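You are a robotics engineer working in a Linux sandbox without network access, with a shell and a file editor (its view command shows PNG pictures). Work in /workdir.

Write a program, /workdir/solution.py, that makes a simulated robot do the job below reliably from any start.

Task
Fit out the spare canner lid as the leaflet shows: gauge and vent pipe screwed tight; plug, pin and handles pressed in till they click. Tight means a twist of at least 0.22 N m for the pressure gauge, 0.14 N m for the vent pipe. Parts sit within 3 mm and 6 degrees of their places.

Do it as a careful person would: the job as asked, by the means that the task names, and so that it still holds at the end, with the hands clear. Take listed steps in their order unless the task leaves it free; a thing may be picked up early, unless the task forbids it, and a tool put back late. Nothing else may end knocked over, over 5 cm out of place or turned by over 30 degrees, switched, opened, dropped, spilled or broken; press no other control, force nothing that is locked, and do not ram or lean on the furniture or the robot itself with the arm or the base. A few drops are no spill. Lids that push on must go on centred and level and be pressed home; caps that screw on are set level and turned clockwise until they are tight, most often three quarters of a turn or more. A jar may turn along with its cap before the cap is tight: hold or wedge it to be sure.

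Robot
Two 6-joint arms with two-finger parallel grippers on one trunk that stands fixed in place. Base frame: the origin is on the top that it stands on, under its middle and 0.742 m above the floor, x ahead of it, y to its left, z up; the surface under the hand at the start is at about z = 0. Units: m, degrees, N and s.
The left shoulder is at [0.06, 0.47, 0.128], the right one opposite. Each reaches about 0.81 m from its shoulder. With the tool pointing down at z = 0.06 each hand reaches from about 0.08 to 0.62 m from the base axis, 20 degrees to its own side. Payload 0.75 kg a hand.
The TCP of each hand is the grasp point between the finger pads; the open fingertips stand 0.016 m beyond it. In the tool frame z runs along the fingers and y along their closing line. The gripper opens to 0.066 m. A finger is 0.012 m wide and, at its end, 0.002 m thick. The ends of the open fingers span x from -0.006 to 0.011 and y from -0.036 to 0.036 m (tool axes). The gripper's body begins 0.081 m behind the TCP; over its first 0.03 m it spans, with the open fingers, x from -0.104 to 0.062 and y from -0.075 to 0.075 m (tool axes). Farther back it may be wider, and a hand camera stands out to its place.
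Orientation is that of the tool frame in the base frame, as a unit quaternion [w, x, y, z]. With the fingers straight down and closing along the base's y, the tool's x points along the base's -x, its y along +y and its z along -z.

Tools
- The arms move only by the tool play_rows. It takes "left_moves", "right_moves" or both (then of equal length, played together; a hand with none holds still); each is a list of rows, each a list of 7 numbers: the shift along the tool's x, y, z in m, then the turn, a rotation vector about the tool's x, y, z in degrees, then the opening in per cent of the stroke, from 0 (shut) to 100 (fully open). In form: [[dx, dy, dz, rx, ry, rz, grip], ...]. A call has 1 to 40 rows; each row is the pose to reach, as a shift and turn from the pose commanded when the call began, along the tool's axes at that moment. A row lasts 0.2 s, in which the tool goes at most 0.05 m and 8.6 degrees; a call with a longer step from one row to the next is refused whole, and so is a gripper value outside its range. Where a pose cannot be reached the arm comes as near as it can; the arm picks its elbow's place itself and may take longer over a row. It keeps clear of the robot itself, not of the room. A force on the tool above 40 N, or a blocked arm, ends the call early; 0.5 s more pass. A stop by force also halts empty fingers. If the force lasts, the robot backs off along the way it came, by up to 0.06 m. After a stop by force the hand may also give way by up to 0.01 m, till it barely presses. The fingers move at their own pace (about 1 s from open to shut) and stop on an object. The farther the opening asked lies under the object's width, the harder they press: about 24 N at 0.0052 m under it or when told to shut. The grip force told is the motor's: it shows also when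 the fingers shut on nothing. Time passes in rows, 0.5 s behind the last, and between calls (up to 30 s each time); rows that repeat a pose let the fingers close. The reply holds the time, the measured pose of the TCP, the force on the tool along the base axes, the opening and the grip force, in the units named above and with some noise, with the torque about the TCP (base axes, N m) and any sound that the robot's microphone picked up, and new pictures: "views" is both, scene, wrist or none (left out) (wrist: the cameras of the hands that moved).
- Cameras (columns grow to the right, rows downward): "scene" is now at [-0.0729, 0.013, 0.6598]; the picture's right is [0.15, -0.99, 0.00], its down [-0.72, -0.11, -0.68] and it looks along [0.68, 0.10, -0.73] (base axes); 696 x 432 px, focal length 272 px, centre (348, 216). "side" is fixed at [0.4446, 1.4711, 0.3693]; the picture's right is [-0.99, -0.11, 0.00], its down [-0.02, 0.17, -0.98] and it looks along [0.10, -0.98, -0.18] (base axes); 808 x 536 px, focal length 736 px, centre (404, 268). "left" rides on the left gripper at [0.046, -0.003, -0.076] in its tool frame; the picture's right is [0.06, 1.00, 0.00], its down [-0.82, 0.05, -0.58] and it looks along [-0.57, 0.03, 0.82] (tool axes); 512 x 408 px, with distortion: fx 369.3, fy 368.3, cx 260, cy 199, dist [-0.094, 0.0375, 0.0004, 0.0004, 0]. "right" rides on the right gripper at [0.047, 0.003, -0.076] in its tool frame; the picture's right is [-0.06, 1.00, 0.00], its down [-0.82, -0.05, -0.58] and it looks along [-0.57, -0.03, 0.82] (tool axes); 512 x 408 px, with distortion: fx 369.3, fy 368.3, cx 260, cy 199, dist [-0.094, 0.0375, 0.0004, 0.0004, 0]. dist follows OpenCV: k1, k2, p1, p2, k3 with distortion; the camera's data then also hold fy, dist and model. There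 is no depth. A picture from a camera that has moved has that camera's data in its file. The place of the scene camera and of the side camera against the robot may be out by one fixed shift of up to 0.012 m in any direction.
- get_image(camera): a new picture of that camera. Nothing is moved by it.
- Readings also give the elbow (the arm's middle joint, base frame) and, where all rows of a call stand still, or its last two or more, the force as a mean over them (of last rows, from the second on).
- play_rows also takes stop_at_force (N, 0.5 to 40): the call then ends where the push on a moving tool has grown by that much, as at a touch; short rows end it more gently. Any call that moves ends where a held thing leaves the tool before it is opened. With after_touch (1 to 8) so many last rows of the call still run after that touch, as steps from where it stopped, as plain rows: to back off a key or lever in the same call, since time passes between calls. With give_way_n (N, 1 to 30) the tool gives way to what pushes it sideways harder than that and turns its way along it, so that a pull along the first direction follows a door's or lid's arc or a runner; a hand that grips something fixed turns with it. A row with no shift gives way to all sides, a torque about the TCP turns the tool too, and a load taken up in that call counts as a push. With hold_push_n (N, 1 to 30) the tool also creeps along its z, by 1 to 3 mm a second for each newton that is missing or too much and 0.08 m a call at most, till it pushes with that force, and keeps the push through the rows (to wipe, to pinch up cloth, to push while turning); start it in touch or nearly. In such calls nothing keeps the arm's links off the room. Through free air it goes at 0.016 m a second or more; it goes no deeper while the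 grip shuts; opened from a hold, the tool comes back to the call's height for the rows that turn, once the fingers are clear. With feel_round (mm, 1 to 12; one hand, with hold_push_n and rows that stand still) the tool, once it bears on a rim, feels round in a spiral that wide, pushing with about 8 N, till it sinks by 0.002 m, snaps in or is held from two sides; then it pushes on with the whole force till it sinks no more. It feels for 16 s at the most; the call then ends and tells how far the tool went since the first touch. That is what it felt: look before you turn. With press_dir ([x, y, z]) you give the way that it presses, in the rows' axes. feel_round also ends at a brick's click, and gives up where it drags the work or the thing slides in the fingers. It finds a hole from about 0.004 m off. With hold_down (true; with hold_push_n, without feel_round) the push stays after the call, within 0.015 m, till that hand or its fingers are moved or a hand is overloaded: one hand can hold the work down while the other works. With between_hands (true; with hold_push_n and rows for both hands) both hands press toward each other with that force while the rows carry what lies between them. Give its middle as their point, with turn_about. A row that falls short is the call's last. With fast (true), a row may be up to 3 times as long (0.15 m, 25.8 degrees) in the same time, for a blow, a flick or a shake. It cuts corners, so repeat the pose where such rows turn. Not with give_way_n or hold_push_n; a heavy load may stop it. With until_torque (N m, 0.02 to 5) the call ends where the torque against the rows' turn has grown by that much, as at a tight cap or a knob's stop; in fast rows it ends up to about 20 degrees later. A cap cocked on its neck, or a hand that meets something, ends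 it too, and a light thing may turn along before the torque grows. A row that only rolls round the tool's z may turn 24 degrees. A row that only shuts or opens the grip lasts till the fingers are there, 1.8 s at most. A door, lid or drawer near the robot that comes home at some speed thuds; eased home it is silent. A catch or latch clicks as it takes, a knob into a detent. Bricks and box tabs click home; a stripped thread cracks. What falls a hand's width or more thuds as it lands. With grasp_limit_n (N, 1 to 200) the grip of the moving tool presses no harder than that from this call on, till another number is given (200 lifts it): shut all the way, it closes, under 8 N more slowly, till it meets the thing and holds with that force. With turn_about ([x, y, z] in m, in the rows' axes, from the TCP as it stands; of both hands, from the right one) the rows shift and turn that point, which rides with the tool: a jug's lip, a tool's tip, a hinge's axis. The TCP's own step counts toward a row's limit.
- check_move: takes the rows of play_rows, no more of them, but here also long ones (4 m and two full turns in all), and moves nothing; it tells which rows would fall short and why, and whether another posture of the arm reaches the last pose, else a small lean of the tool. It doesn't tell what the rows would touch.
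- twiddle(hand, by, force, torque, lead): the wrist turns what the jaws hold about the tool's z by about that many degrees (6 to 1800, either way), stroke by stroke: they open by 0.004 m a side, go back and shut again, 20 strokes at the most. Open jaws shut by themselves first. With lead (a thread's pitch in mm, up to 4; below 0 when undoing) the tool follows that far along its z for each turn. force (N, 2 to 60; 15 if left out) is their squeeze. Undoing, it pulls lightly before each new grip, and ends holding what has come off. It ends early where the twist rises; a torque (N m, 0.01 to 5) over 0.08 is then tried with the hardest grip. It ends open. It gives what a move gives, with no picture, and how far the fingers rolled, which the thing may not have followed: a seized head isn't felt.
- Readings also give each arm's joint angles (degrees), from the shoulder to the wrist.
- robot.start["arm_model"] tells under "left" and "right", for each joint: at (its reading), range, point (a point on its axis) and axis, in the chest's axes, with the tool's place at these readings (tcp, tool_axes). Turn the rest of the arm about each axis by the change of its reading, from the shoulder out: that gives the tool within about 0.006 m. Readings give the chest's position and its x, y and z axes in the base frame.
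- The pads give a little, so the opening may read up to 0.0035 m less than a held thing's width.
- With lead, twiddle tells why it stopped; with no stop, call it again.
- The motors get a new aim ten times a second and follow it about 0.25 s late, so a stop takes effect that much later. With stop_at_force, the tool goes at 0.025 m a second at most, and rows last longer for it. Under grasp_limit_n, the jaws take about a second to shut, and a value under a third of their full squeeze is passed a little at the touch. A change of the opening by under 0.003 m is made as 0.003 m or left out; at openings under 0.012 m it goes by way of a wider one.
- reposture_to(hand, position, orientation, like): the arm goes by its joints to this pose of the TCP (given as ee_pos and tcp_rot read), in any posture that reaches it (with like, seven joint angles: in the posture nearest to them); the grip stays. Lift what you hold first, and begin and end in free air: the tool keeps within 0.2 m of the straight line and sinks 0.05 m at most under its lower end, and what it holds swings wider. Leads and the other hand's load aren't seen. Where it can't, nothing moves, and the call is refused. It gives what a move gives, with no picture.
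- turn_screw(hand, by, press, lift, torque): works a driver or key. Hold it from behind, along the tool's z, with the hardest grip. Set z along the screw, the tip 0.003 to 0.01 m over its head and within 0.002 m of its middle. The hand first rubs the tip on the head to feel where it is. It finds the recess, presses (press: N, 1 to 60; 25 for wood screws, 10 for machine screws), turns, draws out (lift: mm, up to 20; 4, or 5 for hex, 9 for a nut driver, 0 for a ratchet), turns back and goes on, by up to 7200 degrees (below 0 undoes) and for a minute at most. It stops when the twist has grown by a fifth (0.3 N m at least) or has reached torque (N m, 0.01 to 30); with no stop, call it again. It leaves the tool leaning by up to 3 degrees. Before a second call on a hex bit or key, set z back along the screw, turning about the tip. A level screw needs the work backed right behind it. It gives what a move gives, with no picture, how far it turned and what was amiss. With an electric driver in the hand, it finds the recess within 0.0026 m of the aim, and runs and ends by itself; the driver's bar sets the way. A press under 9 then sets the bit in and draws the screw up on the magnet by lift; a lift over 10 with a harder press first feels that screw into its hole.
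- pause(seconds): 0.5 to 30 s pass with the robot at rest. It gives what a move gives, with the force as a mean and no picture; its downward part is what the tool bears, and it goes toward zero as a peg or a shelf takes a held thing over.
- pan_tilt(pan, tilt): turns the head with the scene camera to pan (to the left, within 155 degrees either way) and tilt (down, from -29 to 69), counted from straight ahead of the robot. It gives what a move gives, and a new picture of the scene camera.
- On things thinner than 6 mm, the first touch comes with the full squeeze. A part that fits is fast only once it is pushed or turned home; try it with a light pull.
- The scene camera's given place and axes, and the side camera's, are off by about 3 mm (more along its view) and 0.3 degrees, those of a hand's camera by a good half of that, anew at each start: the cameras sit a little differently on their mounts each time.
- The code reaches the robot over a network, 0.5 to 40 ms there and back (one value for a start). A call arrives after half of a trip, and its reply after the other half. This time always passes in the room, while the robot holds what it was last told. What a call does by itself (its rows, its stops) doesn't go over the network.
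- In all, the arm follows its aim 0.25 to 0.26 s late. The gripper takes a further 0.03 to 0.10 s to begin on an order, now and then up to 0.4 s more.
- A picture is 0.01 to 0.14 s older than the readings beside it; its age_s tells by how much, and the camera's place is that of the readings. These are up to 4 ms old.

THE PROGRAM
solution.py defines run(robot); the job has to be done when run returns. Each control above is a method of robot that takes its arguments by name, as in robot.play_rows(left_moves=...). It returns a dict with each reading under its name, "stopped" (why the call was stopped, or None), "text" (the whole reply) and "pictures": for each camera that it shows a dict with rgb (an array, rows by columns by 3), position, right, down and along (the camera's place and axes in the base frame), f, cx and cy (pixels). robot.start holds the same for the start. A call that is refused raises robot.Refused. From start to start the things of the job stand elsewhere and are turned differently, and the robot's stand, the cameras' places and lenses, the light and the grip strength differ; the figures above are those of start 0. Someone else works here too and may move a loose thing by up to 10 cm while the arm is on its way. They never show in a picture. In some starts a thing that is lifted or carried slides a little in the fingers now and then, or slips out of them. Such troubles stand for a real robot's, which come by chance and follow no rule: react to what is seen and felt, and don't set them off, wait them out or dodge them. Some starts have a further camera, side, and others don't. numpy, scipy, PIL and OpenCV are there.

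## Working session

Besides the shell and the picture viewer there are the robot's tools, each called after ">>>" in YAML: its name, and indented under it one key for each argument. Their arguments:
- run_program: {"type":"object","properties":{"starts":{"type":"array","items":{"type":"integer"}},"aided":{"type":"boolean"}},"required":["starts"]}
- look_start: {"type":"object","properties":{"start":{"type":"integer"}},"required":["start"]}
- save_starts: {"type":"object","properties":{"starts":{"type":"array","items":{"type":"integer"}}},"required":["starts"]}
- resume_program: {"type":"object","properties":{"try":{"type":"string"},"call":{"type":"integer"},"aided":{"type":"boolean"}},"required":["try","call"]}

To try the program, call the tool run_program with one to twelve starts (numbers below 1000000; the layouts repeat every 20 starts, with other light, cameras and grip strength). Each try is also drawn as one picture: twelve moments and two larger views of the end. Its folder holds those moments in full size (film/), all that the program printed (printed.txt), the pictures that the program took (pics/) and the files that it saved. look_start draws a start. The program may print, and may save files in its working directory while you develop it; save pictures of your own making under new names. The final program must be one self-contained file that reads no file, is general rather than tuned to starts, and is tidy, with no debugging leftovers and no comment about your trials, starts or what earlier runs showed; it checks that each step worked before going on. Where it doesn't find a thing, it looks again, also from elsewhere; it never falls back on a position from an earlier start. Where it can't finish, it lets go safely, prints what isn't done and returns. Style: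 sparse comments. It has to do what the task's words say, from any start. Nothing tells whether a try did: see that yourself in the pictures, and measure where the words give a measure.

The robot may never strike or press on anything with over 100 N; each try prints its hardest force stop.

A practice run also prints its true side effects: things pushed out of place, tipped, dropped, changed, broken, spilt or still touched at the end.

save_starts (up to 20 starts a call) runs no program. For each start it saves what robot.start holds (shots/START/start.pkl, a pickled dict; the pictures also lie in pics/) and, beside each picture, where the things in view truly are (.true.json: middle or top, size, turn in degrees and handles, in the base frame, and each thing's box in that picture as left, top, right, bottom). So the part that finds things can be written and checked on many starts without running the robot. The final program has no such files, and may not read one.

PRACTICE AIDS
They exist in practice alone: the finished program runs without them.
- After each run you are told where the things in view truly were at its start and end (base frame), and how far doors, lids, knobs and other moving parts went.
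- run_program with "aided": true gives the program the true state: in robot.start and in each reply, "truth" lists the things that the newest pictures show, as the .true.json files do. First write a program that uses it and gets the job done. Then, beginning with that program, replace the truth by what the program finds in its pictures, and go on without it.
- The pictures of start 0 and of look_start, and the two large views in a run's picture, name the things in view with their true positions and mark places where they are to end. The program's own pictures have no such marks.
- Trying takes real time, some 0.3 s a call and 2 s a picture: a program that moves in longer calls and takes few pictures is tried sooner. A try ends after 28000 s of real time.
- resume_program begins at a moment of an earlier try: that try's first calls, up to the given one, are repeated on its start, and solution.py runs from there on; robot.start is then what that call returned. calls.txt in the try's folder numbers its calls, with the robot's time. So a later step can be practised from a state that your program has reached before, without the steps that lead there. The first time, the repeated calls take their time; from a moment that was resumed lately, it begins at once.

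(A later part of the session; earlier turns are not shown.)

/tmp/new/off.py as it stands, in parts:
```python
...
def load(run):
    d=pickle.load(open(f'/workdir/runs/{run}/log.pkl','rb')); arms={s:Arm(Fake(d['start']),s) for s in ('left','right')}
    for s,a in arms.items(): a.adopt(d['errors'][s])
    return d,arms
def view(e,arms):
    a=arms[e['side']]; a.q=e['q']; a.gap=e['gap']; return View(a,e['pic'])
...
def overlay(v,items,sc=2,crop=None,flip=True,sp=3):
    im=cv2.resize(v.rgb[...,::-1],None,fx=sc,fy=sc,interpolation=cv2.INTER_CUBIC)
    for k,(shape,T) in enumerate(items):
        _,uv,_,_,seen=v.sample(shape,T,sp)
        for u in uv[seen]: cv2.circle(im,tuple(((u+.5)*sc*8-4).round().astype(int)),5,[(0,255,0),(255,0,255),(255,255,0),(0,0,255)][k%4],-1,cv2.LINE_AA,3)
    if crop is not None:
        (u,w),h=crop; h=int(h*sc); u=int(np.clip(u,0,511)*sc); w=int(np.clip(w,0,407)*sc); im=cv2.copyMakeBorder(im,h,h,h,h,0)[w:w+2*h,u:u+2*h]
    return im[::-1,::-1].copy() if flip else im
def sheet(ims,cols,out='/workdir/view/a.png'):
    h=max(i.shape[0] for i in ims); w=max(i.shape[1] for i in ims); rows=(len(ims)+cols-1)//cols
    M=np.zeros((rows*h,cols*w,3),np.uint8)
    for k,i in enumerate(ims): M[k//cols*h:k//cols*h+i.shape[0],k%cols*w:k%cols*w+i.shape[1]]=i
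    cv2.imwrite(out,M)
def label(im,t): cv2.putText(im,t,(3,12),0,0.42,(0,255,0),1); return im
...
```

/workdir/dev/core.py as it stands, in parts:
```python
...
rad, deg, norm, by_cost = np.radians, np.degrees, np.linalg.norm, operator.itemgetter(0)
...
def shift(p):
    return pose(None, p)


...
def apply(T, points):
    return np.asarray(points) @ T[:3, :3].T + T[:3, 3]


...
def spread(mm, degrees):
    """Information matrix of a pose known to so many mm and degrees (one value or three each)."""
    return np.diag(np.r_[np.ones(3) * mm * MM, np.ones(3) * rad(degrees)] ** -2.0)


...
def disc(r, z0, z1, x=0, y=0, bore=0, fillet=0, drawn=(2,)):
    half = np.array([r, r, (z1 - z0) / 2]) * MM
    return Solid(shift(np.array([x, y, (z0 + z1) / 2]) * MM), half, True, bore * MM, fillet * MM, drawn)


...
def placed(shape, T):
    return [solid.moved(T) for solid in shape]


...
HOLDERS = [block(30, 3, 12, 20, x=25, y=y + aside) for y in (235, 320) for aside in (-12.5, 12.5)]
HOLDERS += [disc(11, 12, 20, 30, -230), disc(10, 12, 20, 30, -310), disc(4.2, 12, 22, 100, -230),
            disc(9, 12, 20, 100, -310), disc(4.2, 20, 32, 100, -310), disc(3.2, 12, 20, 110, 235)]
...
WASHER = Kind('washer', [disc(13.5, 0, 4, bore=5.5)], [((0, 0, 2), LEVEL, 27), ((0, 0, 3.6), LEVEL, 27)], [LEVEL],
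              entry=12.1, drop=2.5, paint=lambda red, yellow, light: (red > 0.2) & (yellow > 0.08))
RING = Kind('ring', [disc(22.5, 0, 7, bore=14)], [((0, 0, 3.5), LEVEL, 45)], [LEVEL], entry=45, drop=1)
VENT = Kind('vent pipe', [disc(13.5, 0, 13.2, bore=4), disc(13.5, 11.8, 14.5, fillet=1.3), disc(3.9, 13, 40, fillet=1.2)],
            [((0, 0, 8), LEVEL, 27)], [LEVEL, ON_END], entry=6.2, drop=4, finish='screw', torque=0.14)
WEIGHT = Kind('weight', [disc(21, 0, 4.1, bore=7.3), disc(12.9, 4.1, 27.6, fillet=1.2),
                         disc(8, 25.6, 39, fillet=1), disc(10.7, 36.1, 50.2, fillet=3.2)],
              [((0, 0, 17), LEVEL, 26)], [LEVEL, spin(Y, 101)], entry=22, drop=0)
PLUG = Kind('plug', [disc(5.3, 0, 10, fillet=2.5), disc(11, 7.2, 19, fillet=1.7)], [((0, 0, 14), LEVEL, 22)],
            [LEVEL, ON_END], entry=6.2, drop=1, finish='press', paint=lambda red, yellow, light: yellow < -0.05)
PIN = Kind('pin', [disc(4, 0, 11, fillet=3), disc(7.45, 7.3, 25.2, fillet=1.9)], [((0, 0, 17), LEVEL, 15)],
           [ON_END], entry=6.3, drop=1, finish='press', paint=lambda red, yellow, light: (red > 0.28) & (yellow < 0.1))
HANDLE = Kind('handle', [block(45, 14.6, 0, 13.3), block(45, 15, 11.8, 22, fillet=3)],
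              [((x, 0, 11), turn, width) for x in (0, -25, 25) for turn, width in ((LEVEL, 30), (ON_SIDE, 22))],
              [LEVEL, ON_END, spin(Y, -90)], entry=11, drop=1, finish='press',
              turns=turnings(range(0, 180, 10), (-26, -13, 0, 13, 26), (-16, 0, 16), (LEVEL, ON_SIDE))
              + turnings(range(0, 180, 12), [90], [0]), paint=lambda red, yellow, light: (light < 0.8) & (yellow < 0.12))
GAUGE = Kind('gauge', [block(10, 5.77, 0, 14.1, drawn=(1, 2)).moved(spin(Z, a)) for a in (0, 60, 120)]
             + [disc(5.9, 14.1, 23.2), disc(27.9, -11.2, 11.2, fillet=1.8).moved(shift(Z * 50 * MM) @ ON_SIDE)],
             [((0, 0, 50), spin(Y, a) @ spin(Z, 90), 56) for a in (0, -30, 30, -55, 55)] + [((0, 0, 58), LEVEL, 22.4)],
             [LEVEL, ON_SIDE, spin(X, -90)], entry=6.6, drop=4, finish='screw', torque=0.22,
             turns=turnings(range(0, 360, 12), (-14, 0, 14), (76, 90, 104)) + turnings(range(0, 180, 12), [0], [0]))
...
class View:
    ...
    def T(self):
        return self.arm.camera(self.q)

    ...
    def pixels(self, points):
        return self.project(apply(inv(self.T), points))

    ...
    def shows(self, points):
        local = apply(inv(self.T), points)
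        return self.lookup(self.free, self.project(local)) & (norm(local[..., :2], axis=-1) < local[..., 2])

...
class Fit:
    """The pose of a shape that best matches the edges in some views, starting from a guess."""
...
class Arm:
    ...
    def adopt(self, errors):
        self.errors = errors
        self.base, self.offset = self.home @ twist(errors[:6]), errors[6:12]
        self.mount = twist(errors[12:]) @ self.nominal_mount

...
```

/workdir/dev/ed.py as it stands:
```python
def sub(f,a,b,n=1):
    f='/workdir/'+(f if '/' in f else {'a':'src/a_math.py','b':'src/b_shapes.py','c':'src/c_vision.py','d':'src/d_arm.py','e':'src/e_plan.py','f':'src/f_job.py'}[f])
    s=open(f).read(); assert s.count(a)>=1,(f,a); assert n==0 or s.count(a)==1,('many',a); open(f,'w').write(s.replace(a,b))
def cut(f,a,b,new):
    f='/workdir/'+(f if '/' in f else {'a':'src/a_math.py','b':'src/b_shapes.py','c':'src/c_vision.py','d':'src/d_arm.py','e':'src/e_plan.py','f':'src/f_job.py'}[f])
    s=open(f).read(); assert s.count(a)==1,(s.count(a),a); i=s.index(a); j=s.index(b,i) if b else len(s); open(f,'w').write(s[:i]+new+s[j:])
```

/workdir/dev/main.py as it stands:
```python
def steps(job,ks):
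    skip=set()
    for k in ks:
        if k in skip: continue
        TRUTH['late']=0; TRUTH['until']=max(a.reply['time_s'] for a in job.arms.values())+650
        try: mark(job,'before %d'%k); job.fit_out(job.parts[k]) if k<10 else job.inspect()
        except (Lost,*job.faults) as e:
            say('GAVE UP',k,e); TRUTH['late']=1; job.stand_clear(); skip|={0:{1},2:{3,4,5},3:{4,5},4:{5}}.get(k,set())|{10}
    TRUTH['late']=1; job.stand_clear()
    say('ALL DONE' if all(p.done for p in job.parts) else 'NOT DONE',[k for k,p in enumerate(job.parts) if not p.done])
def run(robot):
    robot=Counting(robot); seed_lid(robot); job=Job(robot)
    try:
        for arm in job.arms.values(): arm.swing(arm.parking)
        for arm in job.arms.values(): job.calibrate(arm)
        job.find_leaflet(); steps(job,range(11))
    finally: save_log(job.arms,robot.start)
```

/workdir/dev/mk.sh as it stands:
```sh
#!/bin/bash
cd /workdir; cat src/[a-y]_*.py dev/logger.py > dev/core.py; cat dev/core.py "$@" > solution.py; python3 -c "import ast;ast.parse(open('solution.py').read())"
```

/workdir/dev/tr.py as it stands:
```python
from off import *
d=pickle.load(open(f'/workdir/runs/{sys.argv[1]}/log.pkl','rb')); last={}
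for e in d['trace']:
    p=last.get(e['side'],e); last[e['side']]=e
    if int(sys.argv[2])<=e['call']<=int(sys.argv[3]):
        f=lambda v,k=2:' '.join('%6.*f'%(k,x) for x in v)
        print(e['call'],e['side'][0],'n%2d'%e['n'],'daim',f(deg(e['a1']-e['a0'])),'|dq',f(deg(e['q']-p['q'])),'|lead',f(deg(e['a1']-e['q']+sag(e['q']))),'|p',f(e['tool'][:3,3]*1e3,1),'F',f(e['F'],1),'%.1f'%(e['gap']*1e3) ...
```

```bash
cd /workdir; grep -v -E "  to |settled|stroke|step|dial" runs/039_start71/log.txt | sed -n '/before 1/,$p' | cut -c1-180 | head -150
```

```text
86|351|227 MARK before 1
92|372|241 examine gauge 3 (0.77) (177.76 -132.58 20.56) true-est (0.24 0.58 0.44) tilt 105/105.0 yaw 63.0
294|527|241 plan gauge 6.76 (3, 54, 4, 180) set down [-50.0 -240.0 12.0 0.0 0.0 0.0]
296|537|286 pre 0.75 350 0.74 [-0.8 0.9 -0.3 1.6 0.5 0.9] [-0.5 0.4 -0.2 0.5 0.3 0.2]
301|541|292 at [0.5 0.3 -0.5 -0.2 0.1 -0.1]
302|543|293 grip [-0.2 -0.1 -0.0 -0.2 0.2 0.2] 54.60 56.00 32.60
304|546|296   STOPPED stopped in row 7 (right hand): the held thing left the tool; the commanded pose is now the measured one
304|546|296 TROUBLE gauge stopped in row 7 (right hand): the held thing left the tool; the commanded pose is now the measured one
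328|610|364 sight plug (0.88) (64.66 -397.21 8.61)
328|622|364 sight pin (0.67 0.66 0.56) (120.41 -406.43 7.01)
328|638|364 sight handle (0.81) (-142.57 -288.79 18.01)
328|652|364 sight gauge (0.72) (175.15 -138.45 20.07)
334|683|394 examine gauge 3 (0.75) (175.01 -138.76 21.16) true-est (-0.01 0.76 0.84) tilt 107/106.8 yaw 67.0
561|761|394 plan gauge 6.91 (0, -120, 6, 0) set down [-50.0 -201.1 23.5 90.0 0.0 0.0]
563|770|436 pre 0.68 375 0.74 [-0.2 0.3 -0.5 0.5 -0.2 0.1] [-0.2 -0.1 0.1 -0.0 -0.1 -0.1]
572|777|446 at [0.2 -0.7 0.1 -0.1 0.1 -0.0]
573|779|448 grip [0.5 -0.1 0.2 -0.4 0.2 -0.0] 54.30 56.00 32.90
576|784|452 held 0.71 439 [-0.1 -0.1 -0.5 0.5 -2.0 0.2] 54.30 true-est (-0.06 0.59 0.38) tilt 107/109.2 yaw 67.0
578|793|459 held 0.69 439 [0.0 0.1 -0.1 -0.2 0.8 0.2] 54.30 true-est (1.40 0.34 0.04) tilt 88/89.1 yaw 0.0
594|825|485 examine gauge 3 (0.73) (11.18 -451.13 11.70) true-est (1.82 0.13 -0.70) tilt 90/90.2 yaw 0.0
890|942|485 plan gauge 3.92 (0, -47, 6, 0) set down [-50.0 -240.0 12.0 0.0 0.0 0.0]
893|955|537 pre 0.12 233 0.51 [1.8 -0.1 1.5 -1.5 -1.9 1.5] [0.2 0.1 -0.1 0.1 -0.0 0.1]
893|955|537 TROUBLE gauge it has moved
900|977|558 examine gauge 3 (0.69) (31.45 -446.61 11.33) true-est (1.55 -0.39 -0.33) tilt 90/90.5 yaw 27.0
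1190|1069|558 plan gauge 3.94 (0, -47, 6, 0) set down [-50.0 -240.0 12.0 0.0 0.0 0.0]
1193|1082|609 pre 0.74 238 0.71 [0.1 -0.2 -0.2 0.4 -0.4 1.2] [-0.1 -0.2 -0.1 0.2 -0.2 0.9]
1201|1088|618 at [-0.4 -0.3 0.4 0.1 -0.3 -0.1]
1202|1090|619 grip [-0.2 -0.2 0.2 0.0 -0.4 -0.0] 54.30 56.00 32.70
1205|1095|623 held 0.72 295 [0.3 0.0 -0.0 0.1 0.3 -0.4] 54.30 true-est (2.19 0.51 0.07) tilt 90/90.2 yaw 26.0
1210|1100|628   STOPPED stopped in row 18 (right hand): the held thing left the tool; the commanded pose is now the measured one
1210|1100|628 TROUBLE gauge stopped in row 18 (right hand): the held thing left the tool; the commanded pose is now the measured one
1234|1156|693 sight plug (0.92) (64.65 -396.66 8.86)
1234|1159|693 sight pin (0.79) (120.33 -406.06 6.77)
1234|1166|693 sight handle (0.80) (-146.39 -289.41 21.95)
1234|1180|693 sight gauge (0.66 0.66 0.41) (-35.43 -332.51 22.83)
1240|1207|731 examine gauge 3 (0.74) (-35.58 -332.38 23.41) true-est (1.58 0.38 -0.41) tilt 90/90.6 yaw 34.0
1565|1307|731 plan gauge 3.89 (0, 47, 6, 180) set down [-50.0 -240.0 12.0 0.0 0.0 0.0]
1568|1321|787 pre 0.52 178 0.70 [-0.8 -1.2 -0.8 -0.8 0.1 2.3] [-0.3 0.0 -0.3 0.2 0.1 0.1]
1576|1328|796 at [0.0 -0.4 -0.5 -0.1 0.2 -0.3]
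1577|1331|798 grip [-0.1 -0.4 -0.7 -0.3 0.3 -0.2] 54.60 56.00 33.00
1580|1336|802 held 0.72 261 [-0.1 0.1 -0.1 0.2 0.8 0.0] 54.60 true-est (1.14 -0.04 -0.12) tilt 90/91.5 yaw 34.0
1582|1345|809 held 0.70 254 [-0.0 -0.1 -0.3 0.1 -0.8 -0.1] 54.60 true-est (1.18 0.14 -0.81) tilt 1/0.7 yaw 30.0
1596|1377|838 examine gauge 3 (0.67) (-49.59 -239.58 50.36) true-est (0.59 -0.42 0.64) tilt 0/0.3 yaw 30.0
1596|1377|838 plan gauge -0.19 (5, 0, 13, 0) direct
1599|1385|848 pre 0.59 130 0.63 [0.2 0.5 -3.2 0.9 0.3 1.0] [0.5 -0.3 -1.6 0.3 -0.2 0.6]
1605|1390|856 at [0.2 -0.3 -0.2 0.1 0.3 0.0]
1606|1392|857 grip [1.3 -0.4 -0.5 0.1 0.6 0.0] 21.30 22.40 33.70
1609|1397|861 held 0.62 183 [1.1 -0.3 0.7 0.2 -0.2 0.3] 21.30 true-est (0.29 0.02 1.29) tilt 1/0.2 yaw 31.0
1611|1405|868 held 0.73 182 [-0.2 -0.3 0.5 0.3 0.5 -0.0] 21.30 true-est (-0.47 -0.20 1.22) tilt 1/0.4 yaw 74.0
1611|1405|868 aside 0.62 158 (0.07 -0.23 -0.00)
1620|1414|877 GAVE UP 1 dev time limit
1626|1434|895 MARK before 2
1636|1461|917 sight ring (0.78) (24.98 235.27 24.52)
1636|1462|917 sight ring (0.75) (25.07 320.51 24.45)
1636|1481|917 sight weight (0.65 0.42 0.39) (-101.03 407.99 14.67)
1636|1487|917 sight handle (0.85) (-89.93 260.15 22.29)
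1636|1506|917 sight vent pipe (0.65 0.64 0.60) (141.34 350.95 25.44)
1642|1563|964 examine vent pipe 3 (0.60) (140.12 350.89 26.69) true-est (-0.12 -0.89 -0.69) tilt 85/84.3 yaw -51.0
1642|1567|964 plan vent pipe 2.43 (0, -54, 6, 0) direct
1645|1581|976 pre 0.55 218 0.61 [-0.6 0.3 -0.9 1.2 -1.3 0.0] [-0.3 0.2 -0.6 0.9 -1.5 0.0]
1653|1591|985 at [-0.2 -0.1 -0.1 -0.1 -0.2 -0.1]
1654|1593|986 grip [-0.7 -0.0 -0.1 -0.1 -0.3 0.1] 25.20 27.00 33.30
1657|1599|990 held 0.69 247 [0.4 0.1 1.6 -0.0 0.4 0.0] 25.20 true-est (0.18 -0.04 -0.31) tilt 86/85.6 yaw -52.0
1659|1610|996 held 0.58 247 [0.1 0.1 -0.1 0.0 -0.4 -0.0] 25.20 true-est (-0.36 0.21 -0.98) tilt 1/0.8 yaw 8.0
1659|1610|996 aside 0.70 287 (-0.15 0.34 0.00)
1669|1639|1012   STOPPED stopped in row 3 (left hand): it sank and bears again, or is held from two sides; the commanded pose is now the measured one
1670|1642|1013   felt [-0.1 -0.3 0.2 -0.8 0.8 0.2]
1679|1668|1031 lid (0.68) 670 [0.0 -0.1 -0.0 -0.0 -0.0 0.1] true (0 0) 0
1679|1668|1031 examine vent pipe 3 (0.68) (0.18 71.70 78.72) true-est (-0.18 0.30 0.28) tilt 0/0.2 yaw 8.0
1679|1668|1031 off [0.2 -0.2 3.4 0.3 -0.1 144.2] 0.21
1679|1668|1031 window -168 168
1709|1834|1114   STOPPED stopped in row 12 (left hand): the torque grew by the amount asked; the commanded pose is now the measured one
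1724|1873|1140 lid (0.69) 592 [-0.8 1.8 -0.0 -0.0 -0.0 0.4] true (-1 2) 0
1724|1878|1140 examine vent pipe 3 (0.53 0.60) (-1.57 73.90 75.27) true-est (0.57 0.10 -0.27) tilt 0/0.6 yaw 8.0
1724|1878|1140 off [-0.3 -0.1 -0.0 -0.6 -0.3 -123.1] 0.56
1724|1878|1140 MARK before 3
1731|1911|1162 examine weight 3 (0.70) (-101.10 407.73 15.74) true-est (0.10 -0.73 -0.74) tilt 101/100.8 yaw -179.0
1780|1931|1162 plan weight 3.31 (0, -54, 6, 0) direct
1783|1940|1175 pre 0.66 291 0.68 [0.5 0.5 0.6 0.2 -0.5 -0.0] [0.1 0.2 0.6 0.0 -0.0 0.0]
1787|1946|1181 at [0.3 0.3 -0.2 -0.0 -0.0 0.1]
1788|1948|1182 grip [0.3 0.1 0.3 0.1 -0.1 -0.2] 24.60 26.00 32.90
1791|1954|1186 held 0.68 263 [1.0 -0.0 1.3 -0.0 0.7 0.0] 24.60 true-est (-0.13 -1.79 -1.59) tilt 101/100.1 yaw -179.0
1793|1967|1194 held 0.58 257 [0.0 0.0 -0.6 0.2 0.0 -0.0] 24.40 true-est (0.03 -0.38 -1.44) tilt 1/0.6 yaw -49.0
1793|1967|1194 aside 0.68 273 (0.21 -0.15 0.00)
1817|2014|1228 lid (0.70) 585 [-0.8 1.6 -0.0 -0.0 -0.0 0.5] true (-1 2) 0
1817|2015|1228 examine weight 3 (0.70) (-1.95 73.41 98.95) true-est (-0.05 -0.41 -0.95) tilt 0/0.2 yaw -49.0
1817|2015|1228 off [-0.6 -0.1 0.7 0.2 -0.2 97.2] 0.23
1817|2015|1228 MARK before 4
1824|2054|1255 examine ring 3 (0.74) (24.99 234.94 24.23) true-est (0.01 0.06 -0.23) tilt 0/0.1 yaw -90.0
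1824|2058|1255 plan ring 0.44 (0, 0, 6, 0) direct
1827|2073|1269 pre 0.74 305 0.73 [-0.0 0.3 0.5 2.0 0.6 0.0] [-0.0 0.2 0.1 0.4 0.1 0.0]
1835|2081|1278 at [0.7 -0.7 0.0 0.4 0.2 -0.4]
1836|2082|1279 grip [0.5 -0.5 -0.1 0.3 0.1 -0.3] 43.70 45.00 33.10
1839|2088|1283 held 0.72 389 [-0.0 -0.0 0.0 -0.0 0.1 0.0] 43.70 true-est (-0.08 0.00 -1.08) tilt 0/0.6 yaw -90.0
1841|2094|1288 held 0.70 389 [-0.0 -0.0 0.0 -0.0 -0.1 0.0] 43.70 true-est (0.74 -0.36 -0.60) tilt 0/0.1 yaw -145.0
1841|2094|1288 aside 0.69 262 (-0.16 0.29 -0.00)
1876|2169|1343 lid (0.65) 553 [-0.9 1.7 -0.0 -0.0 -0.0 0.3] true (-1 2) 0
1876|2169|1343 examine ring 3 (0.81) (-1.63 72.56 81.16) true-est (0.63 -0.56 -0.16) tilt 0/0.3 yaw -145.0
1876|2169|1343 off [0.2 -0.9 0.4 0.2 -0.3 60.4] 0.31
1876|2169|1343 MARK before 5
1882|2204|1360 examine ring 3 (0.76) (25.10 320.25 24.44) true-est (-0.10 -0.25 -0.44) tilt 0/0.5 yaw -90.0
1882|2210|1360 plan ring 0.96 (0, 0, 2.5, 0) direct
1885|2227|1377 pre 0.76 302 0.76 [0.1 0.6 0.5 1.4 -1.3 0.0] [0.1 0.3 0.2 0.5 -0.3 0.0]
1887|2231|1380 at [-0.1 -0.6 -0.4 -0.1 0.2 0.4]
1888|2233|1382 grip [0.3 -0.4 0.3 -0.1 0.0 0.4] 43.70 45.00 33.20
1891|2239|1386 held 0.74 387 [0.2 -0.0 0.7 -0.1 -0.2 -0.0] 43.70 true-est (-0.07 -0.34 -0.65) tilt 0/0.8 yaw -90.0
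1893|2246|1391 held 0.71 388 [-0.0 -0.0 -0.0 -0.1 -0.1 0.0] 43.70 true-est (0.07 -0.25 -0.52) tilt 1/0.3 yaw -137.0
1893|2246|1391 aside 0.72 213 (0.01 -0.35 0.00)
1923|2303|1432 lid (0.67) 486 [-1.1 1.7 -0.0 -0.0 -0.0 0.4] true (-1 2) 0
1923|2303|1432 examine ring 3 (0.72) (-1.10 72.46 87.96) true-est (0.10 -0.46 0.04) tilt 0/0.2 yaw -137.0
1923|2303|1432 off [1.1 -1.1 0.2 0.0 -0.2 15.6] 0.24
1923|2303|1432 MARK before 6
1928|2320|1449   SOUND heard thud, thud, thud
1929|2322|1452   SOUND heard thud
1932|2331|1458 examine plug 3 (0.92) (63.76 -405.56 8.87) true-est (1.24 0.56 1.13) tilt 0/0.5 yaw -90.0
1932|2333|1458 plan plug 0.32 (0, 0, 4, 0) direct
1935|2342|1471 pre 0.90 77 0.93 [0.7 -0.0 0.2 1.0 -1.0 0.0] [0.5 0.1 0.0 0.7 -1.2 -0.0]
1938|2345|1475 at [-0.2 0.5 0.3 -0.2 -0.2 -0.0]
1939|2346|1476 grip [0.1 0.7 0.5 -0.4 -0.1 -0.1] 20.20 22.00 32.60
1942|2354|1480 held 0.88 59 [0.4 -0.1 0.1 -0.0 -0.2 -0.0] 20.20 true-est (1.02 0.24 0.89) tilt 1/1.7 yaw -90.0
1944|2360|1485 held 0.88 59 [-0.0 -0.1 -0.0 -0.0 -0.4 0.0] 20.20 true-est (-0.96 0.39 0.94) tilt 1/1.0 yaw -39.0
1944|2360|1485 aside 0.59 153 (0.33 -0.80 -0.00)
1963|2398|1523 lid (0.61) 544 [-0.7 1.6 -0.0 -0.0 -0.0 0.4] true (-1 2) 0
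1963|2398|1523 examine plug 3 (0.89) (-0.18 -70.50 64.37) true-est (-0.82 0.50 0.63) tilt 0/0.7 yaw -38.0
1963|2398|1523 off [0.1 -0.1 0.5 -0.1 -0.7 -14.6] 0.69
1968|2408|1536   push 10 [-0.6 -0.4 -0.6 -0.1 -0.5 0.1] (-0.10 -0.90 14.10)
1969|2411|1537   push 17 [-0.6 -0.5 -0.5 -0.2 -0.6 0.1] (-1.90 -3.40 17.00)
1970|2413|1538   SOUND heard snap
1970|2413|1538   push 24 [0.2 -0.1 0.3 -0.1 -1.0 0.3] (-4.10 -5.10 23.50)
1972|2418|1541 MARK before 7
1979|2434|1557 examine pin 3 (0.12) (130.87 -423.05 7.69) true-est (366.13 -670.95 -741.69) tilt 90/120.6 yaw -25.0
2005|2505|1639 sight pin () False
2005|2519|1639 sight handle (0.84 0.77 0.39) (-146.08 -290.31 26.21)
2005|2525|1639 sight gauge (0.70) (117.62 -415.26 8.75)
2031|2599|1729 sight pin () False
2031|2605|1729 sight handle (0.75) (-145.27 -288.56 21.60)
2031|2624|1729 sight gauge (0.66 0.62 0.56) (119.10 -415.18 7.27)
2051|2691|1820 sight pin () False
2051|2696|1820 sight handle (0.73) (-89.87 259.07 20.01)
2075|2758|1903 sight pin () False
2075|2770|1903 sight handle (0.81 0.79 0.54) (-142.65 -289.82 19.66)
2075|2794|1903 sight gauge (0.68 0.68 0.41) (118.39 -416.19 9.35)
2092|2859|1992 sight pin () False
2092|2864|1992 sight handle (0.81) (-89.99 260.43 22.43)
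2092|2864|1992 GAVE UP 7 cannot find the pin
2093|2873|2007 MARK before 8
2099|2889|2021 examine handle 3 (0.80) (-90.16 260.10 22.53) true-est (0.16 -0.10 0.47) tilt 0/0.5 yaw -90.0
2099|2891|2021 plan handle 1.29 (0, -25, 6, 0) direct
2102|2902|2037 pre 0.04 147 0.57 [-0.1 0.2 0.3 -0.1 -0.0 -0.0] [-0.1 0.2 0.1 0.3 -0.0 0.0]
2102|2902|2037 TROUBLE handle it has moved
```

```bash
cd /workdir/dev; cat > /tmp/w.py <<'E'
import sys; sys.path.insert(0,'/workdir/dev')
from off import *
run=sys.argv[1]; lo,hi=int(sys.argv[2]),int(sys.argv[3]); sc=float(sys.argv[4]); cols=int(sys.argv[5]); h=int(sys.argv[6]) if len(sys.argv)>6 else 0
d,arms=load(run)
K={k.name:k for k in (WASHER,RING,VENT,WEIGHT,PLUG,PIN,HANDLE,GAUGE)}
ims=[]
for k,e in enumerate(d['log']):
    if 'pic' in e and lo<=e['call']<=hi:
        arms[e['side']].adopt(e['errors']); v=view(e,arms); items=[(HOLDERS,np.eye(4))]; crop=None
        if 'T' in e and 'kind' in e:
            items+=[(K[e['kind']].shape,e['T'])]
            if h: crop=(v.pixels(apply(e['T'],K[e['kind']].middle)),h)
        elif 'point' in e and h: crop=(v.pixels(e['point']),h)
        elif h: crop=((256,204),h)
        ims.append(label(overlay(v,items,sc,crop,sp=6),'%d c%d %s %s %.1f'%(k,e['call'],e['tag'],e['side'],e['gap']*1e3)))
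sheet(ims,cols)
E
cp /tmp/w.py w.py; python3 w.py 039_start66 955 1190 2.2 2 110; python3 tr.py 039_start66 1183 1194 | cut -c1-230
```

```text
1183 r n 1 daim   0.00   0.00   0.00   0.00   0.00   0.00 |dq  -0.01   0.03  -0.04   0.00   0.03  -0.00 |lead  -0.32   0.74  -0.96   0.45   0.11   0.41 |p   74.0 -243.0   70.5 F   -6.6   -2.9   -0.1 29.1 views
1184 r n 6 daim   1.84   0.73   5.82   0.56  -5.95  -1.73 |dq   1.11   0.78   4.72   0.67  -5.43  -0.73 |lead   0.41   0.67   0.13   0.34  -0.42  -0.58 |p   62.2 -236.9   41.5 F    0.8    0.0    1.6 29.1 
1185 r n 2 daim   0.18   0.09  -0.13  -0.05   0.04  -0.25 |dq   0.38   0.03   0.18  -0.04  -0.30  -0.42 |lead   0.21   0.73  -0.17   0.33  -0.09  -0.42 |p   60.7 -234.8   40.1 F    2.0    1.1    3.0 29.1 
1186 r n 5 daim   0.43   0.12   2.04   0.27  -2.11  -0.24 |dq   0.13  -0.04   1.63   0.25  -1.62  -0.22 |lead   0.51   0.88   0.23   0.35  -0.58  -0.44 |p   56.8 -234.7   32.9 F    5.8    0.1    9.7 29.3 
1187 r n 2 daim   0.22  -0.17   0.37  -0.05  -0.55  -0.04 |dq   0.03  -0.06   0.06  -0.07  -0.12   0.00 |lead   0.71   0.77   0.54   0.36  -1.01  -0.49 |p   56.9 -234.7   32.9 F    5.3    0.0   11.8 29.3 
1188 r n 2 daim   0.23  -0.12   0.38  -0.04  -0.53   0.10 |dq   0.00   0.01  -0.06   0.06  -0.13   0.09 |lead   0.94   0.64   0.98   0.27  -1.12  -0.48 |p   57.5 -234.2   32.9 F    6.5   -0.9   13.8 29.5 
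1189 r n 2 daim   0.21  -0.08   0.43  -0.02  -0.42  -0.15 |dq   0.01  -0.46   0.60  -0.01  -0.77  -0.27 |lead   1.02   1.01   0.81   0.25  -0.36  -0.36 |p   57.6 -234.3   33.1 F    5.3   -2.9   13.8 29.5 
1190 r n 2 daim   0.21   0.60  -0.13  -0.02   0.34   0.62 |dq  -0.01  -0.12   0.16   0.00  -0.19   0.30 |lead   1.04   1.52   0.53   0.24   0.17  -0.05 |p   57.6 -234.4   33.3 F    4.0   -3.7   16.1 29.3 
1191 r n 2 daim   0.22   0.35  -0.09  -0.01   0.13  -0.67 |dq  -0.01   0.06  -0.07   0.03   0.13  -0.11 |lead   1.05   1.34   0.51   0.19   0.16  -0.60 |p   57.5 -234.4   33.3 F    3.1   -4.1   18.5 29.1 
1192 r n 2 daim   0.21   0.34  -0.06  -0.01   0.10  -0.07 |dq   0.00   0.00   0.00   0.00   0.00   0.00 |lead   1.03   1.40   0.45   0.18   0.26  -0.68 |p   57.5 -234.4   33.3 F    3.4   -4.3   20.6 29.3 
1193 r n 3 daim  -0.43  -0.80  -0.14  -0.02  -0.20   0.34 |dq  -0.02   0.10  -0.11   0.05   0.12  -0.01 |lead   0.62   0.50   0.42   0.12  -0.05  -0.33 |p   57.6 -234.3   33.2 F    7.6   -0.5   15.3 29.3 may_stop
1194 r n 8 daim  -2.00  -1.02  -7.04  -0.95   7.18   1.45 |dq  -0.23   0.11  -5.01  -0.94   5.97   0.99 |lead  -1.17  -0.61  -1.60   0.11   1.16   0.13 |p   65.4 -235.5   56.8 F   -3.7   -0.8   -2.0 29.1 
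```

View /workdir/view/a.png

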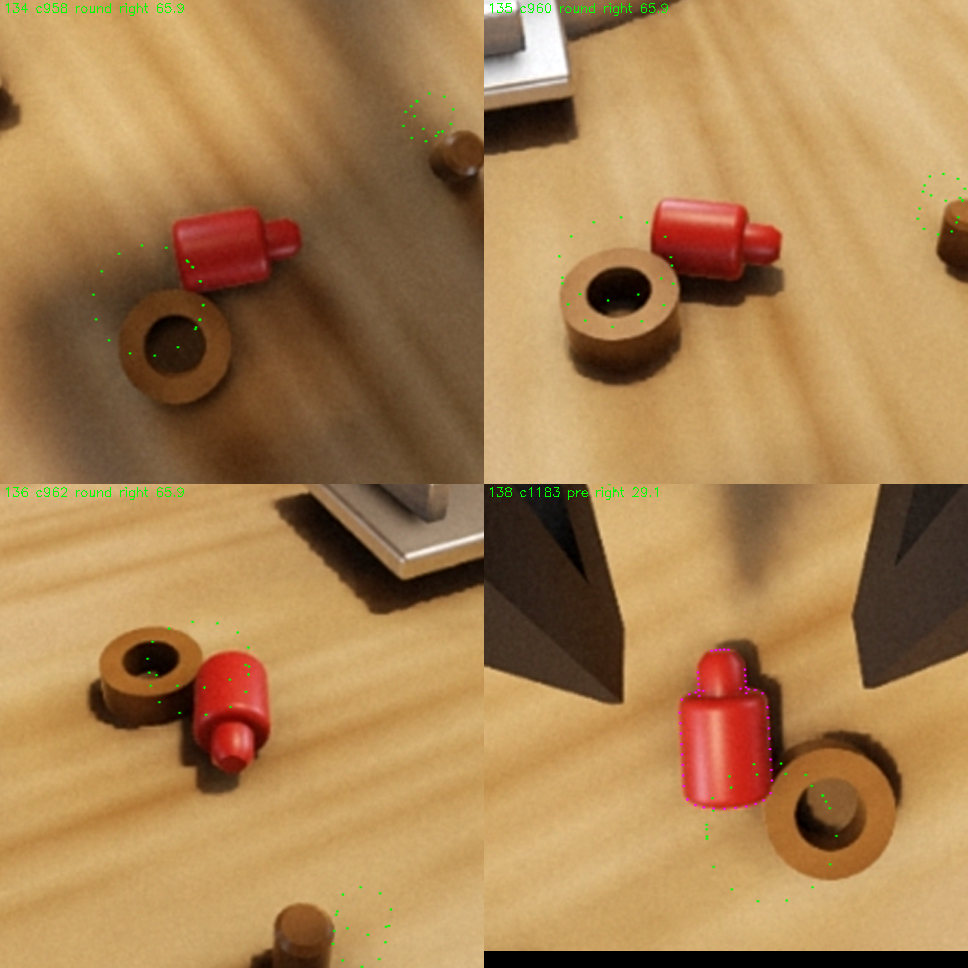

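```bash
cd /workdir/dev; cat d2.py | head -20; cat > h1.py <<'E'
from off import *
import glob,os
groups={'ringA':HOLDERS[0:2],'ringB':HOLDERS[2:4],'plug':[HOLDERS[4]],'pin':[HOLDERS[5]],'peg':[HOLDERS[6]],'wash':HOLDERS[7:9],'vpeg':[HOLDERS[9]]}
runs=sorted(glob.glob('/workdir/runs/039_*'))+sorted(glob.glob('/workdir/runs/03[12]_*'))
for r in runs[int(sys.argv[1])::2]:
    r=os.path.basename(r)
    try: d,arms=load(r)
    except Exception as e: continue
    vs=[]
    for e in d['log']:
        if e['tag']=='survey':
            vs.append(view(e,arms))
    out=[]
    for name,g in groups.items():
        c=np.mean([s.T[:3,3] for s in g],0); near=sorted([v for v in vs if v.shows(c)],key=lambda v:norm(v.T[:3,3]-c))[:3]
        if not near: out.append(name+' -'); continue
        shape=placed(g,shift(-c)); best=None
        for dx in (-.016,-.008,0,.008,.016):
          for dy in (-.016,-.008,0,.008,.016):
            f=Fit(shape,shift(c+[dx,dy,0]),near,spread((6,6,.3),(.1,.1,.1)),(6,4,2),slop=1)
            if best is None or f.quality>best.quality: best=f
        out.append('%s %5.1f %5.1f q%.2f'%(name,*((best.T[:3,3]-c)[:2]*1e3),best.quality))
    print(r[4:],int(r[9:])%20,' | '.join(out),flush=True)
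E
(timeout 550 python3 h1.py 0 > /tmp/h0.txt 2>&1 &) ; timeout 550 python3 h1.py 1 > /tmp/h1.txt 2>&1; sleep 5; cat /tmp/h0.txt /tmp/h1.txt | sort -k2 -n
```

```text
from off import *
PAINT={PLUG:lambda red,yellow,light: yellow<-.05, PIN:lambda red,yellow,light:(red>.28)&(yellow<.1),
 HANDLE:lambda red,yellow,light:(light<.75)&(yellow<.12)}
def painted(v,kind):
    r,g,b=v.smooth.transpose(2,0,1); total=r+g+b+30
    return PAINT[kind]((r-g)/total,(g-b)/total,total/np.median(total[v.free])) if kind in PAINT else v.free
def silhouette(v,solids,grow=5):
    mask=np.zeros(v.free.shape,np.uint8)
    for s in solids:
        P=apply(inv(v.T),hull([s],.02)); P=P[(P[:,2]>.03)&(norm(P[:,:2],axis=1)<1.3*P[:,2])]
        if len(P)>2:
            h=cv2.convexHull(v.project(P).round().astype(np.int32)); cv2.fillConvexPoly(mask,h,1); cv2.polylines(mask,[h],True,1,grow)
    return mask>0
def strong(v):
    if 'strong' not in v.maps:
        gx,gy=(v.contrast(cv2.Sobel(v.smooth,-1,*dd)/8,v.mean) for dd in((1,0),(0,1)))
        xx,yy,xy=(gx*gx).sum(2),(gy*gy).sum(2),(gx*gy).sum(2); out=[]
        for a in np.arange(8)*np.pi/8:
            e=np.cos(a)**2*xx+np.sin(2*a)*xy+np.sin(a)**2*yy
            out.append((e/(e+6*(xx+yy-e)+.08**2))**2)
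start40 0 ringA  -0.7   0.3 q0.40 | ringB  -0.5   0.1 q0.49 | plug  -0.1 -10.0 q0.46 | pin  -0.2  -0.5 q0.69 | peg   0.4 -10.3 q0.53 | wash  -0.3  -8.7 q0.36 | vpeg  -0.7  -0.1 q0.76
start60 0 ringA  -1.0  -0.2 q0.38 | ringB  -1.8  -0.5 q0.36 | plug  -0.0  -9.8 q0.56 | pin   0.5   0.0 q0.64 | peg   0.8 -10.7 q0.72 | wash  -0.8  -0.2 q0.32 | vpeg  -0.9  -0.5 q0.67
start21 1 ringA   0.9   0.0 q0.39 | ringB  -0.2   0.4 q0.45 | plug   0.5  -9.1 q0.68 | pin  -0.4   0.4 q0.61 | peg  -0.2  -9.7 q0.65 | wash   0.2  -9.1 q0.37 | vpeg   0.2   0.3 q0.79
start22 2 ringA   0.3   0.4 q0.44 | ringB  -0.5   0.5 q0.43 | plug   0.6  -9.8 q0.64 | pin   0.4   0.1 q0.65 | peg   1.0  -9.9 q0.65 | wash  -0.1  -9.2 q0.37 | vpeg  -0.4   0.8 q0.78
start23 3 ringA   0.3  -0.0 q0.41 | ringB  -0.5   0.1 q0.41 | plug   0.2  -9.8 q0.67 | pin  -0.1  -0.3 q0.69 | peg   0.4 -10.2 q0.65 | wash   0.0  -9.2 q0.40 | vpeg  -1.1  -0.0 q0.35
start63 3 ringA  -0.2   0.3 q0.40 | ringB   0.5   0.7 q0.43 | plug   0.4 -10.5 q0.53 | pin   1.1  -1.1 q0.64 | peg   0.8 -10.4 q0.61 | wash  -6.4  -7.4 q0.31 | vpeg  -0.0   0.3 q0.36
start44 4 ringA   0.1   0.1 q0.47 | ringB  -0.4   0.6 q0.39 | plug   0.0 -10.3 q0.61 | pin  -0.4   0.8 q0.54 | peg   0.5 -10.4 q0.59 | wash   7.3  -0.1 q0.34 | vpeg  -0.2   0.4 q0.72
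start64 4 ringA   0.7   0.4 q0.45 | ringB   0.2  -0.1 q0.42 | plug   0.1  -9.8 q0.71 | pin  -0.4   0.0 q0.68 | peg   0.6  -9.4 q0.44 | wash  -0.4  -7.8 q0.41 | vpeg   0.1   0.0 q0.76
start25 5 ringA  -0.1   0.3 q0.38 | ringB  -0.2   0.2 q0.42 | plug  -0.4 -10.0 q0.75 | pin  -0.4  -0.1 q0.65 | peg  -0.2 -10.1 q0.68 | wash  -0.4  -8.8 q0.38 | vpeg  -0.1   0.3 q0.72
start65 5 ringA  -0.5   0.2 q0.42 | ringB  -0.0   0.0 q0.27 | plug   0.3 -16.4 q0.36 | pin  -1.5  -0.7 q0.69 | peg  -0.8 -10.0 q0.62 | wash  -0.4  -7.2 q0.35 | vpeg  -0.5   0.1 q0.78
start26 6 ringA  -0.4   0.4 q0.46 | ringB  -0.4   0.6 q0.48 | plug   0.0  -9.5 q0.41 | pin  -0.1  -0.3 q0.52 | peg   0.6 -10.0 q0.46 | wash  -0.1  -8.7 q0.36 | vpeg  -0.3   0.3 q0.80
start66 6 ringA   0.1   0.5 q0.45 | ringB  -0.3   0.6 q0.44 | plug   0.5  -8.9 q0.58 | pin  -0.2  -0.2 q0.64 | peg   0.5 -10.4 q0.75 | wash  -0.4  -9.7 q0.37 | vpeg  -0.1   0.7 q0.76
start27 7 ringA  -0.0   0.2 q0.42 | ringB  -0.4   0.4 q0.45 | plug   0.1 -10.2 q0.75 | pin   0.1   0.0 q0.67 | peg   0.5 -10.0 q0.70 | wash  -0.6  -0.4 q0.36 | vpeg  -0.4   0.2 q0.79
start28 8 ringA   0.0   0.2 q0.44 | ringB   0.0   0.4 q0.53 | plug  -0.2  -9.4 q0.62 | pin  -1.1   0.2 q0.67 | peg   0.2  -9.3 q0.65 | wash   0.3  -9.5 q0.40 | vpeg   0.0  -0.0 q0.80
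start68 8 ringA  -0.4  -0.1 q0.46 | ringB  -0.2  -0.1 q0.46 | plug   0.1 -10.0 q0.56 | pin   0.4  -0.9 q0.80 | peg   0.9  -9.6 q0.64 | wash  -0.4  -8.0 q0.36 | vpeg  -0.3  -0.1 q0.78
start29 9 ringA   0.6   0.2 q0.45 | ringB  -0.2   0.4 q0.44 | plug  -0.0  -9.2 q0.67 | pin  -0.3   0.2 q0.63 | peg  -0.5  -9.9 q0.65 | wash   7.1   0.2 q0.36 | vpeg  -0.1   0.3 q0.78
start30 10 ringA   0.1   0.3 q0.39 | ringB   0.3   0.7 q0.44 | plug  -0.0 -10.3 q0.66 | pin  -0.0  -0.4 q0.76 | peg   0.5  -9.6 q0.64 | wash  -0.1  -8.0 q0.35 | vpeg   0.4   0.2 q0.79
start31 11 ringA  -0.2   0.4 q0.48 | ringB   0.1   0.6 q0.50 | plug  -0.7  -9.8 q0.52 | pin  -0.6  -0.7 q0.64 | peg  -0.2 -10.6 q0.66 | wash  -1.0  -0.6 q0.36 | vpeg   0.0   0.4 q0.80
start71 11 ringA   0.1   0.4 q0.53 | ringB   0.3   0.4 q0.55 | plug  -1.0  -9.6 q0.54 | pin  -0.9  -0.7 q0.69 | peg  -0.9 -10.6 q0.58 | wash  -1.1  -0.1 q0.32 | vpeg   0.1   0.1 q0.80
start32 12 ringA  -0.1   0.5 q0.44 | ringB   0.1   0.7 q0.46 | plug   0.1  -9.9 q0.75 | pin   0.1   0.4 q0.68 | peg   0.5  -9.7 q0.67 | wash  -0.9  -0.6 q0.35 | vpeg  -0.1   0.7 q0.81
start33 13 ringA  -0.5   0.3 q0.35 | ringB  -0.4   0.3 q0.45 | plug   0.0  -9.5 q0.51 | pin  -0.0  -0.6 q0.79 | peg   0.4 -10.1 q0.62 | wash  -0.1  -8.7 q0.38 | vpeg  -0.5  -0.6 q0.71
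start73 13 ringA  -0.9  -0.6 q0.44 | ringB  -0.9  -0.1 q0.41 | plug  -0.8 -10.0 q0.72 | pin  -0.2  -0.1 q0.66 | peg  -0.3 -10.2 q0.46 | wash  -0.9  -8.8 q0.38 | vpeg  -0.9  -0.2 q0.77
start34 14 ringA   0.8   0.3 q0.44 | ringB  -0.1   0.1 q0.44 | plug  -0.0  -9.8 q0.75 | pin  -0.9  -0.1 q0.76 | peg  -0.4 -10.4 q0.70 | wash  -0.6  -8.2 q0.40 | vpeg  -0.1   0.2 q0.36
start74 14 ringA  -0.5   0.6 q0.42 | ringB  -0.2   0.4 q0.45 | plug  -1.0  -9.5 q0.65 | pin  -0.5   0.6 q0.67 | peg  -0.9 -10.2 q0.60 | wash   0.3   0.2 q0.34 | vpeg  -0.3   0.7 q0.62
start35 15 ringA   1.0   0.4 q0.40 | ringB  -0.2   0.4 q0.43 | plug  -0.3  -9.7 q0.55 | pin  -0.2  -0.0 q0.55 | peg   0.6  -9.9 q0.39 | wash  -0.2  -8.8 q0.35 | vpeg   0.3   0.3 q0.76
start75 15 ringA  -0.2   0.3 q0.53 | ringB  -0.2   0.6 q0.58 | plug  -0.7  -8.7 q0.54 | pin  -0.6   0.4 q0.77 | peg  -0.6  -9.0 q0.56 | wash  -6.8  -7.1 q0.34 | vpeg   0.1   0.5 q0.72
start36 16 ringA  -0.3  -0.1 q0.41 | ringB   0.2   0.5 q0.47 | plug   0.3  -9.9 q0.57 | pin  -0.2   0.3 q0.64 | peg   0.3  -9.2 q0.56 | wash  -0.8  -0.7 q0.32 | vpeg   0.1   0.4 q0.75
start37 17 ringA   0.5   0.4 q0.43 | ringB   0.3   0.6 q0.44 | plug   0.3  -8.9 q0.50 | pin  -0.4  -0.5 q0.61 | peg   0.5 -10.2 q0.56 | wash   0.2  -8.9 q0.37 | vpeg   0.8   0.5 q0.79
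start38 18 ringA   0.4   0.1 q0.48 | ringB  -0.3   0.5 q0.45 | plug   0.3  -9.8 q0.61 | pin   0.1  -0.3 q0.61 | peg   0.7 -10.4 q0.67 | wash   0.3  -9.4 q0.37 | vpeg  -0.3   0.5 q0.79
start78 18 ringA   0.6   0.3 q0.42 | ringB   0.7   0.6 q0.46 | plug  -0.1 -10.2 q0.76 | pin  -0.0   0.1 q0.62 | peg  -0.1 -10.2 q0.70 | wash   0.1  -0.0 q0.36 | vpeg   0.5   0.4 q0.71
start39 19 ringA   0.1  -0.1 q0.40 | ringB  -0.1   0.3 q0.38 | plug  -0.9  -9.4 q0.53 | pin  -0.8   0.4 q0.73 | peg   0.1 -10.2 q0.67 | wash  -0.4  -8.3 q0.41 | vpeg  -0.2   0.1 q0.72
start39 19 ringA  -0.3   0.0 q0.35 | ringB  -0.6   0.0 q0.40 | plug  -0.3  -9.6 q0.61 | pin  -0.6   0.2 q0.72 | peg  -0.3  -9.5 q0.62 | wash  -0.2  -8.3 q0.35 | vpeg  -0.8  -0.5 q0.68
```

```bash
cd /workdir/dev; PYTHONPATH=/workdir/dev python3 - <<'E'
from ed import *
sub('b',"HOLDERS += [disc(11, 12, 20, 30, -230), disc(10, 12, 20, 30, -310), disc(4.2, 12, 22, 100, -230),","HOLDERS += [disc(11, 12, 20, 30, -240), disc(10, 12, 20, 30, -310), disc(4.2, 12, 22, 100, -240),")
E
./mk.sh dev/main.py; cat > /tmp/w2.py <<'E'
import sys; sys.path.insert(0,'/workdir/dev')
from off import *
ims=[]
for run,lo,hi,pts in (('039_start71',305,330,[(.03,-.24,.016),(.03,-.31,.016),(.1,-.24,.016),(.1,-.31,.02)]),('039_start71',2030,2060,[(.025,.235,.016),(.025,.32,.016),(.11,.235,.02)])):
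    d,arms=load(run); vs=[view(e,arms) for e in d['log'] if e['tag']=='survey' and lo<=e['call']<=hi]
    for c in map(np.array,pts):
        near=sorted([v for v in vs if v.shows(c)],key=lambda v:norm(v.T[:3,3]-c))[:2]
        for v in near: ims.append(overlay(v,[(HOLDERS,np.eye(4))],3,(v.pixels(c),48),sp=3))
sheet(ims,4)
E
python3 /tmp/w2.py
```

```text
(no output)
```

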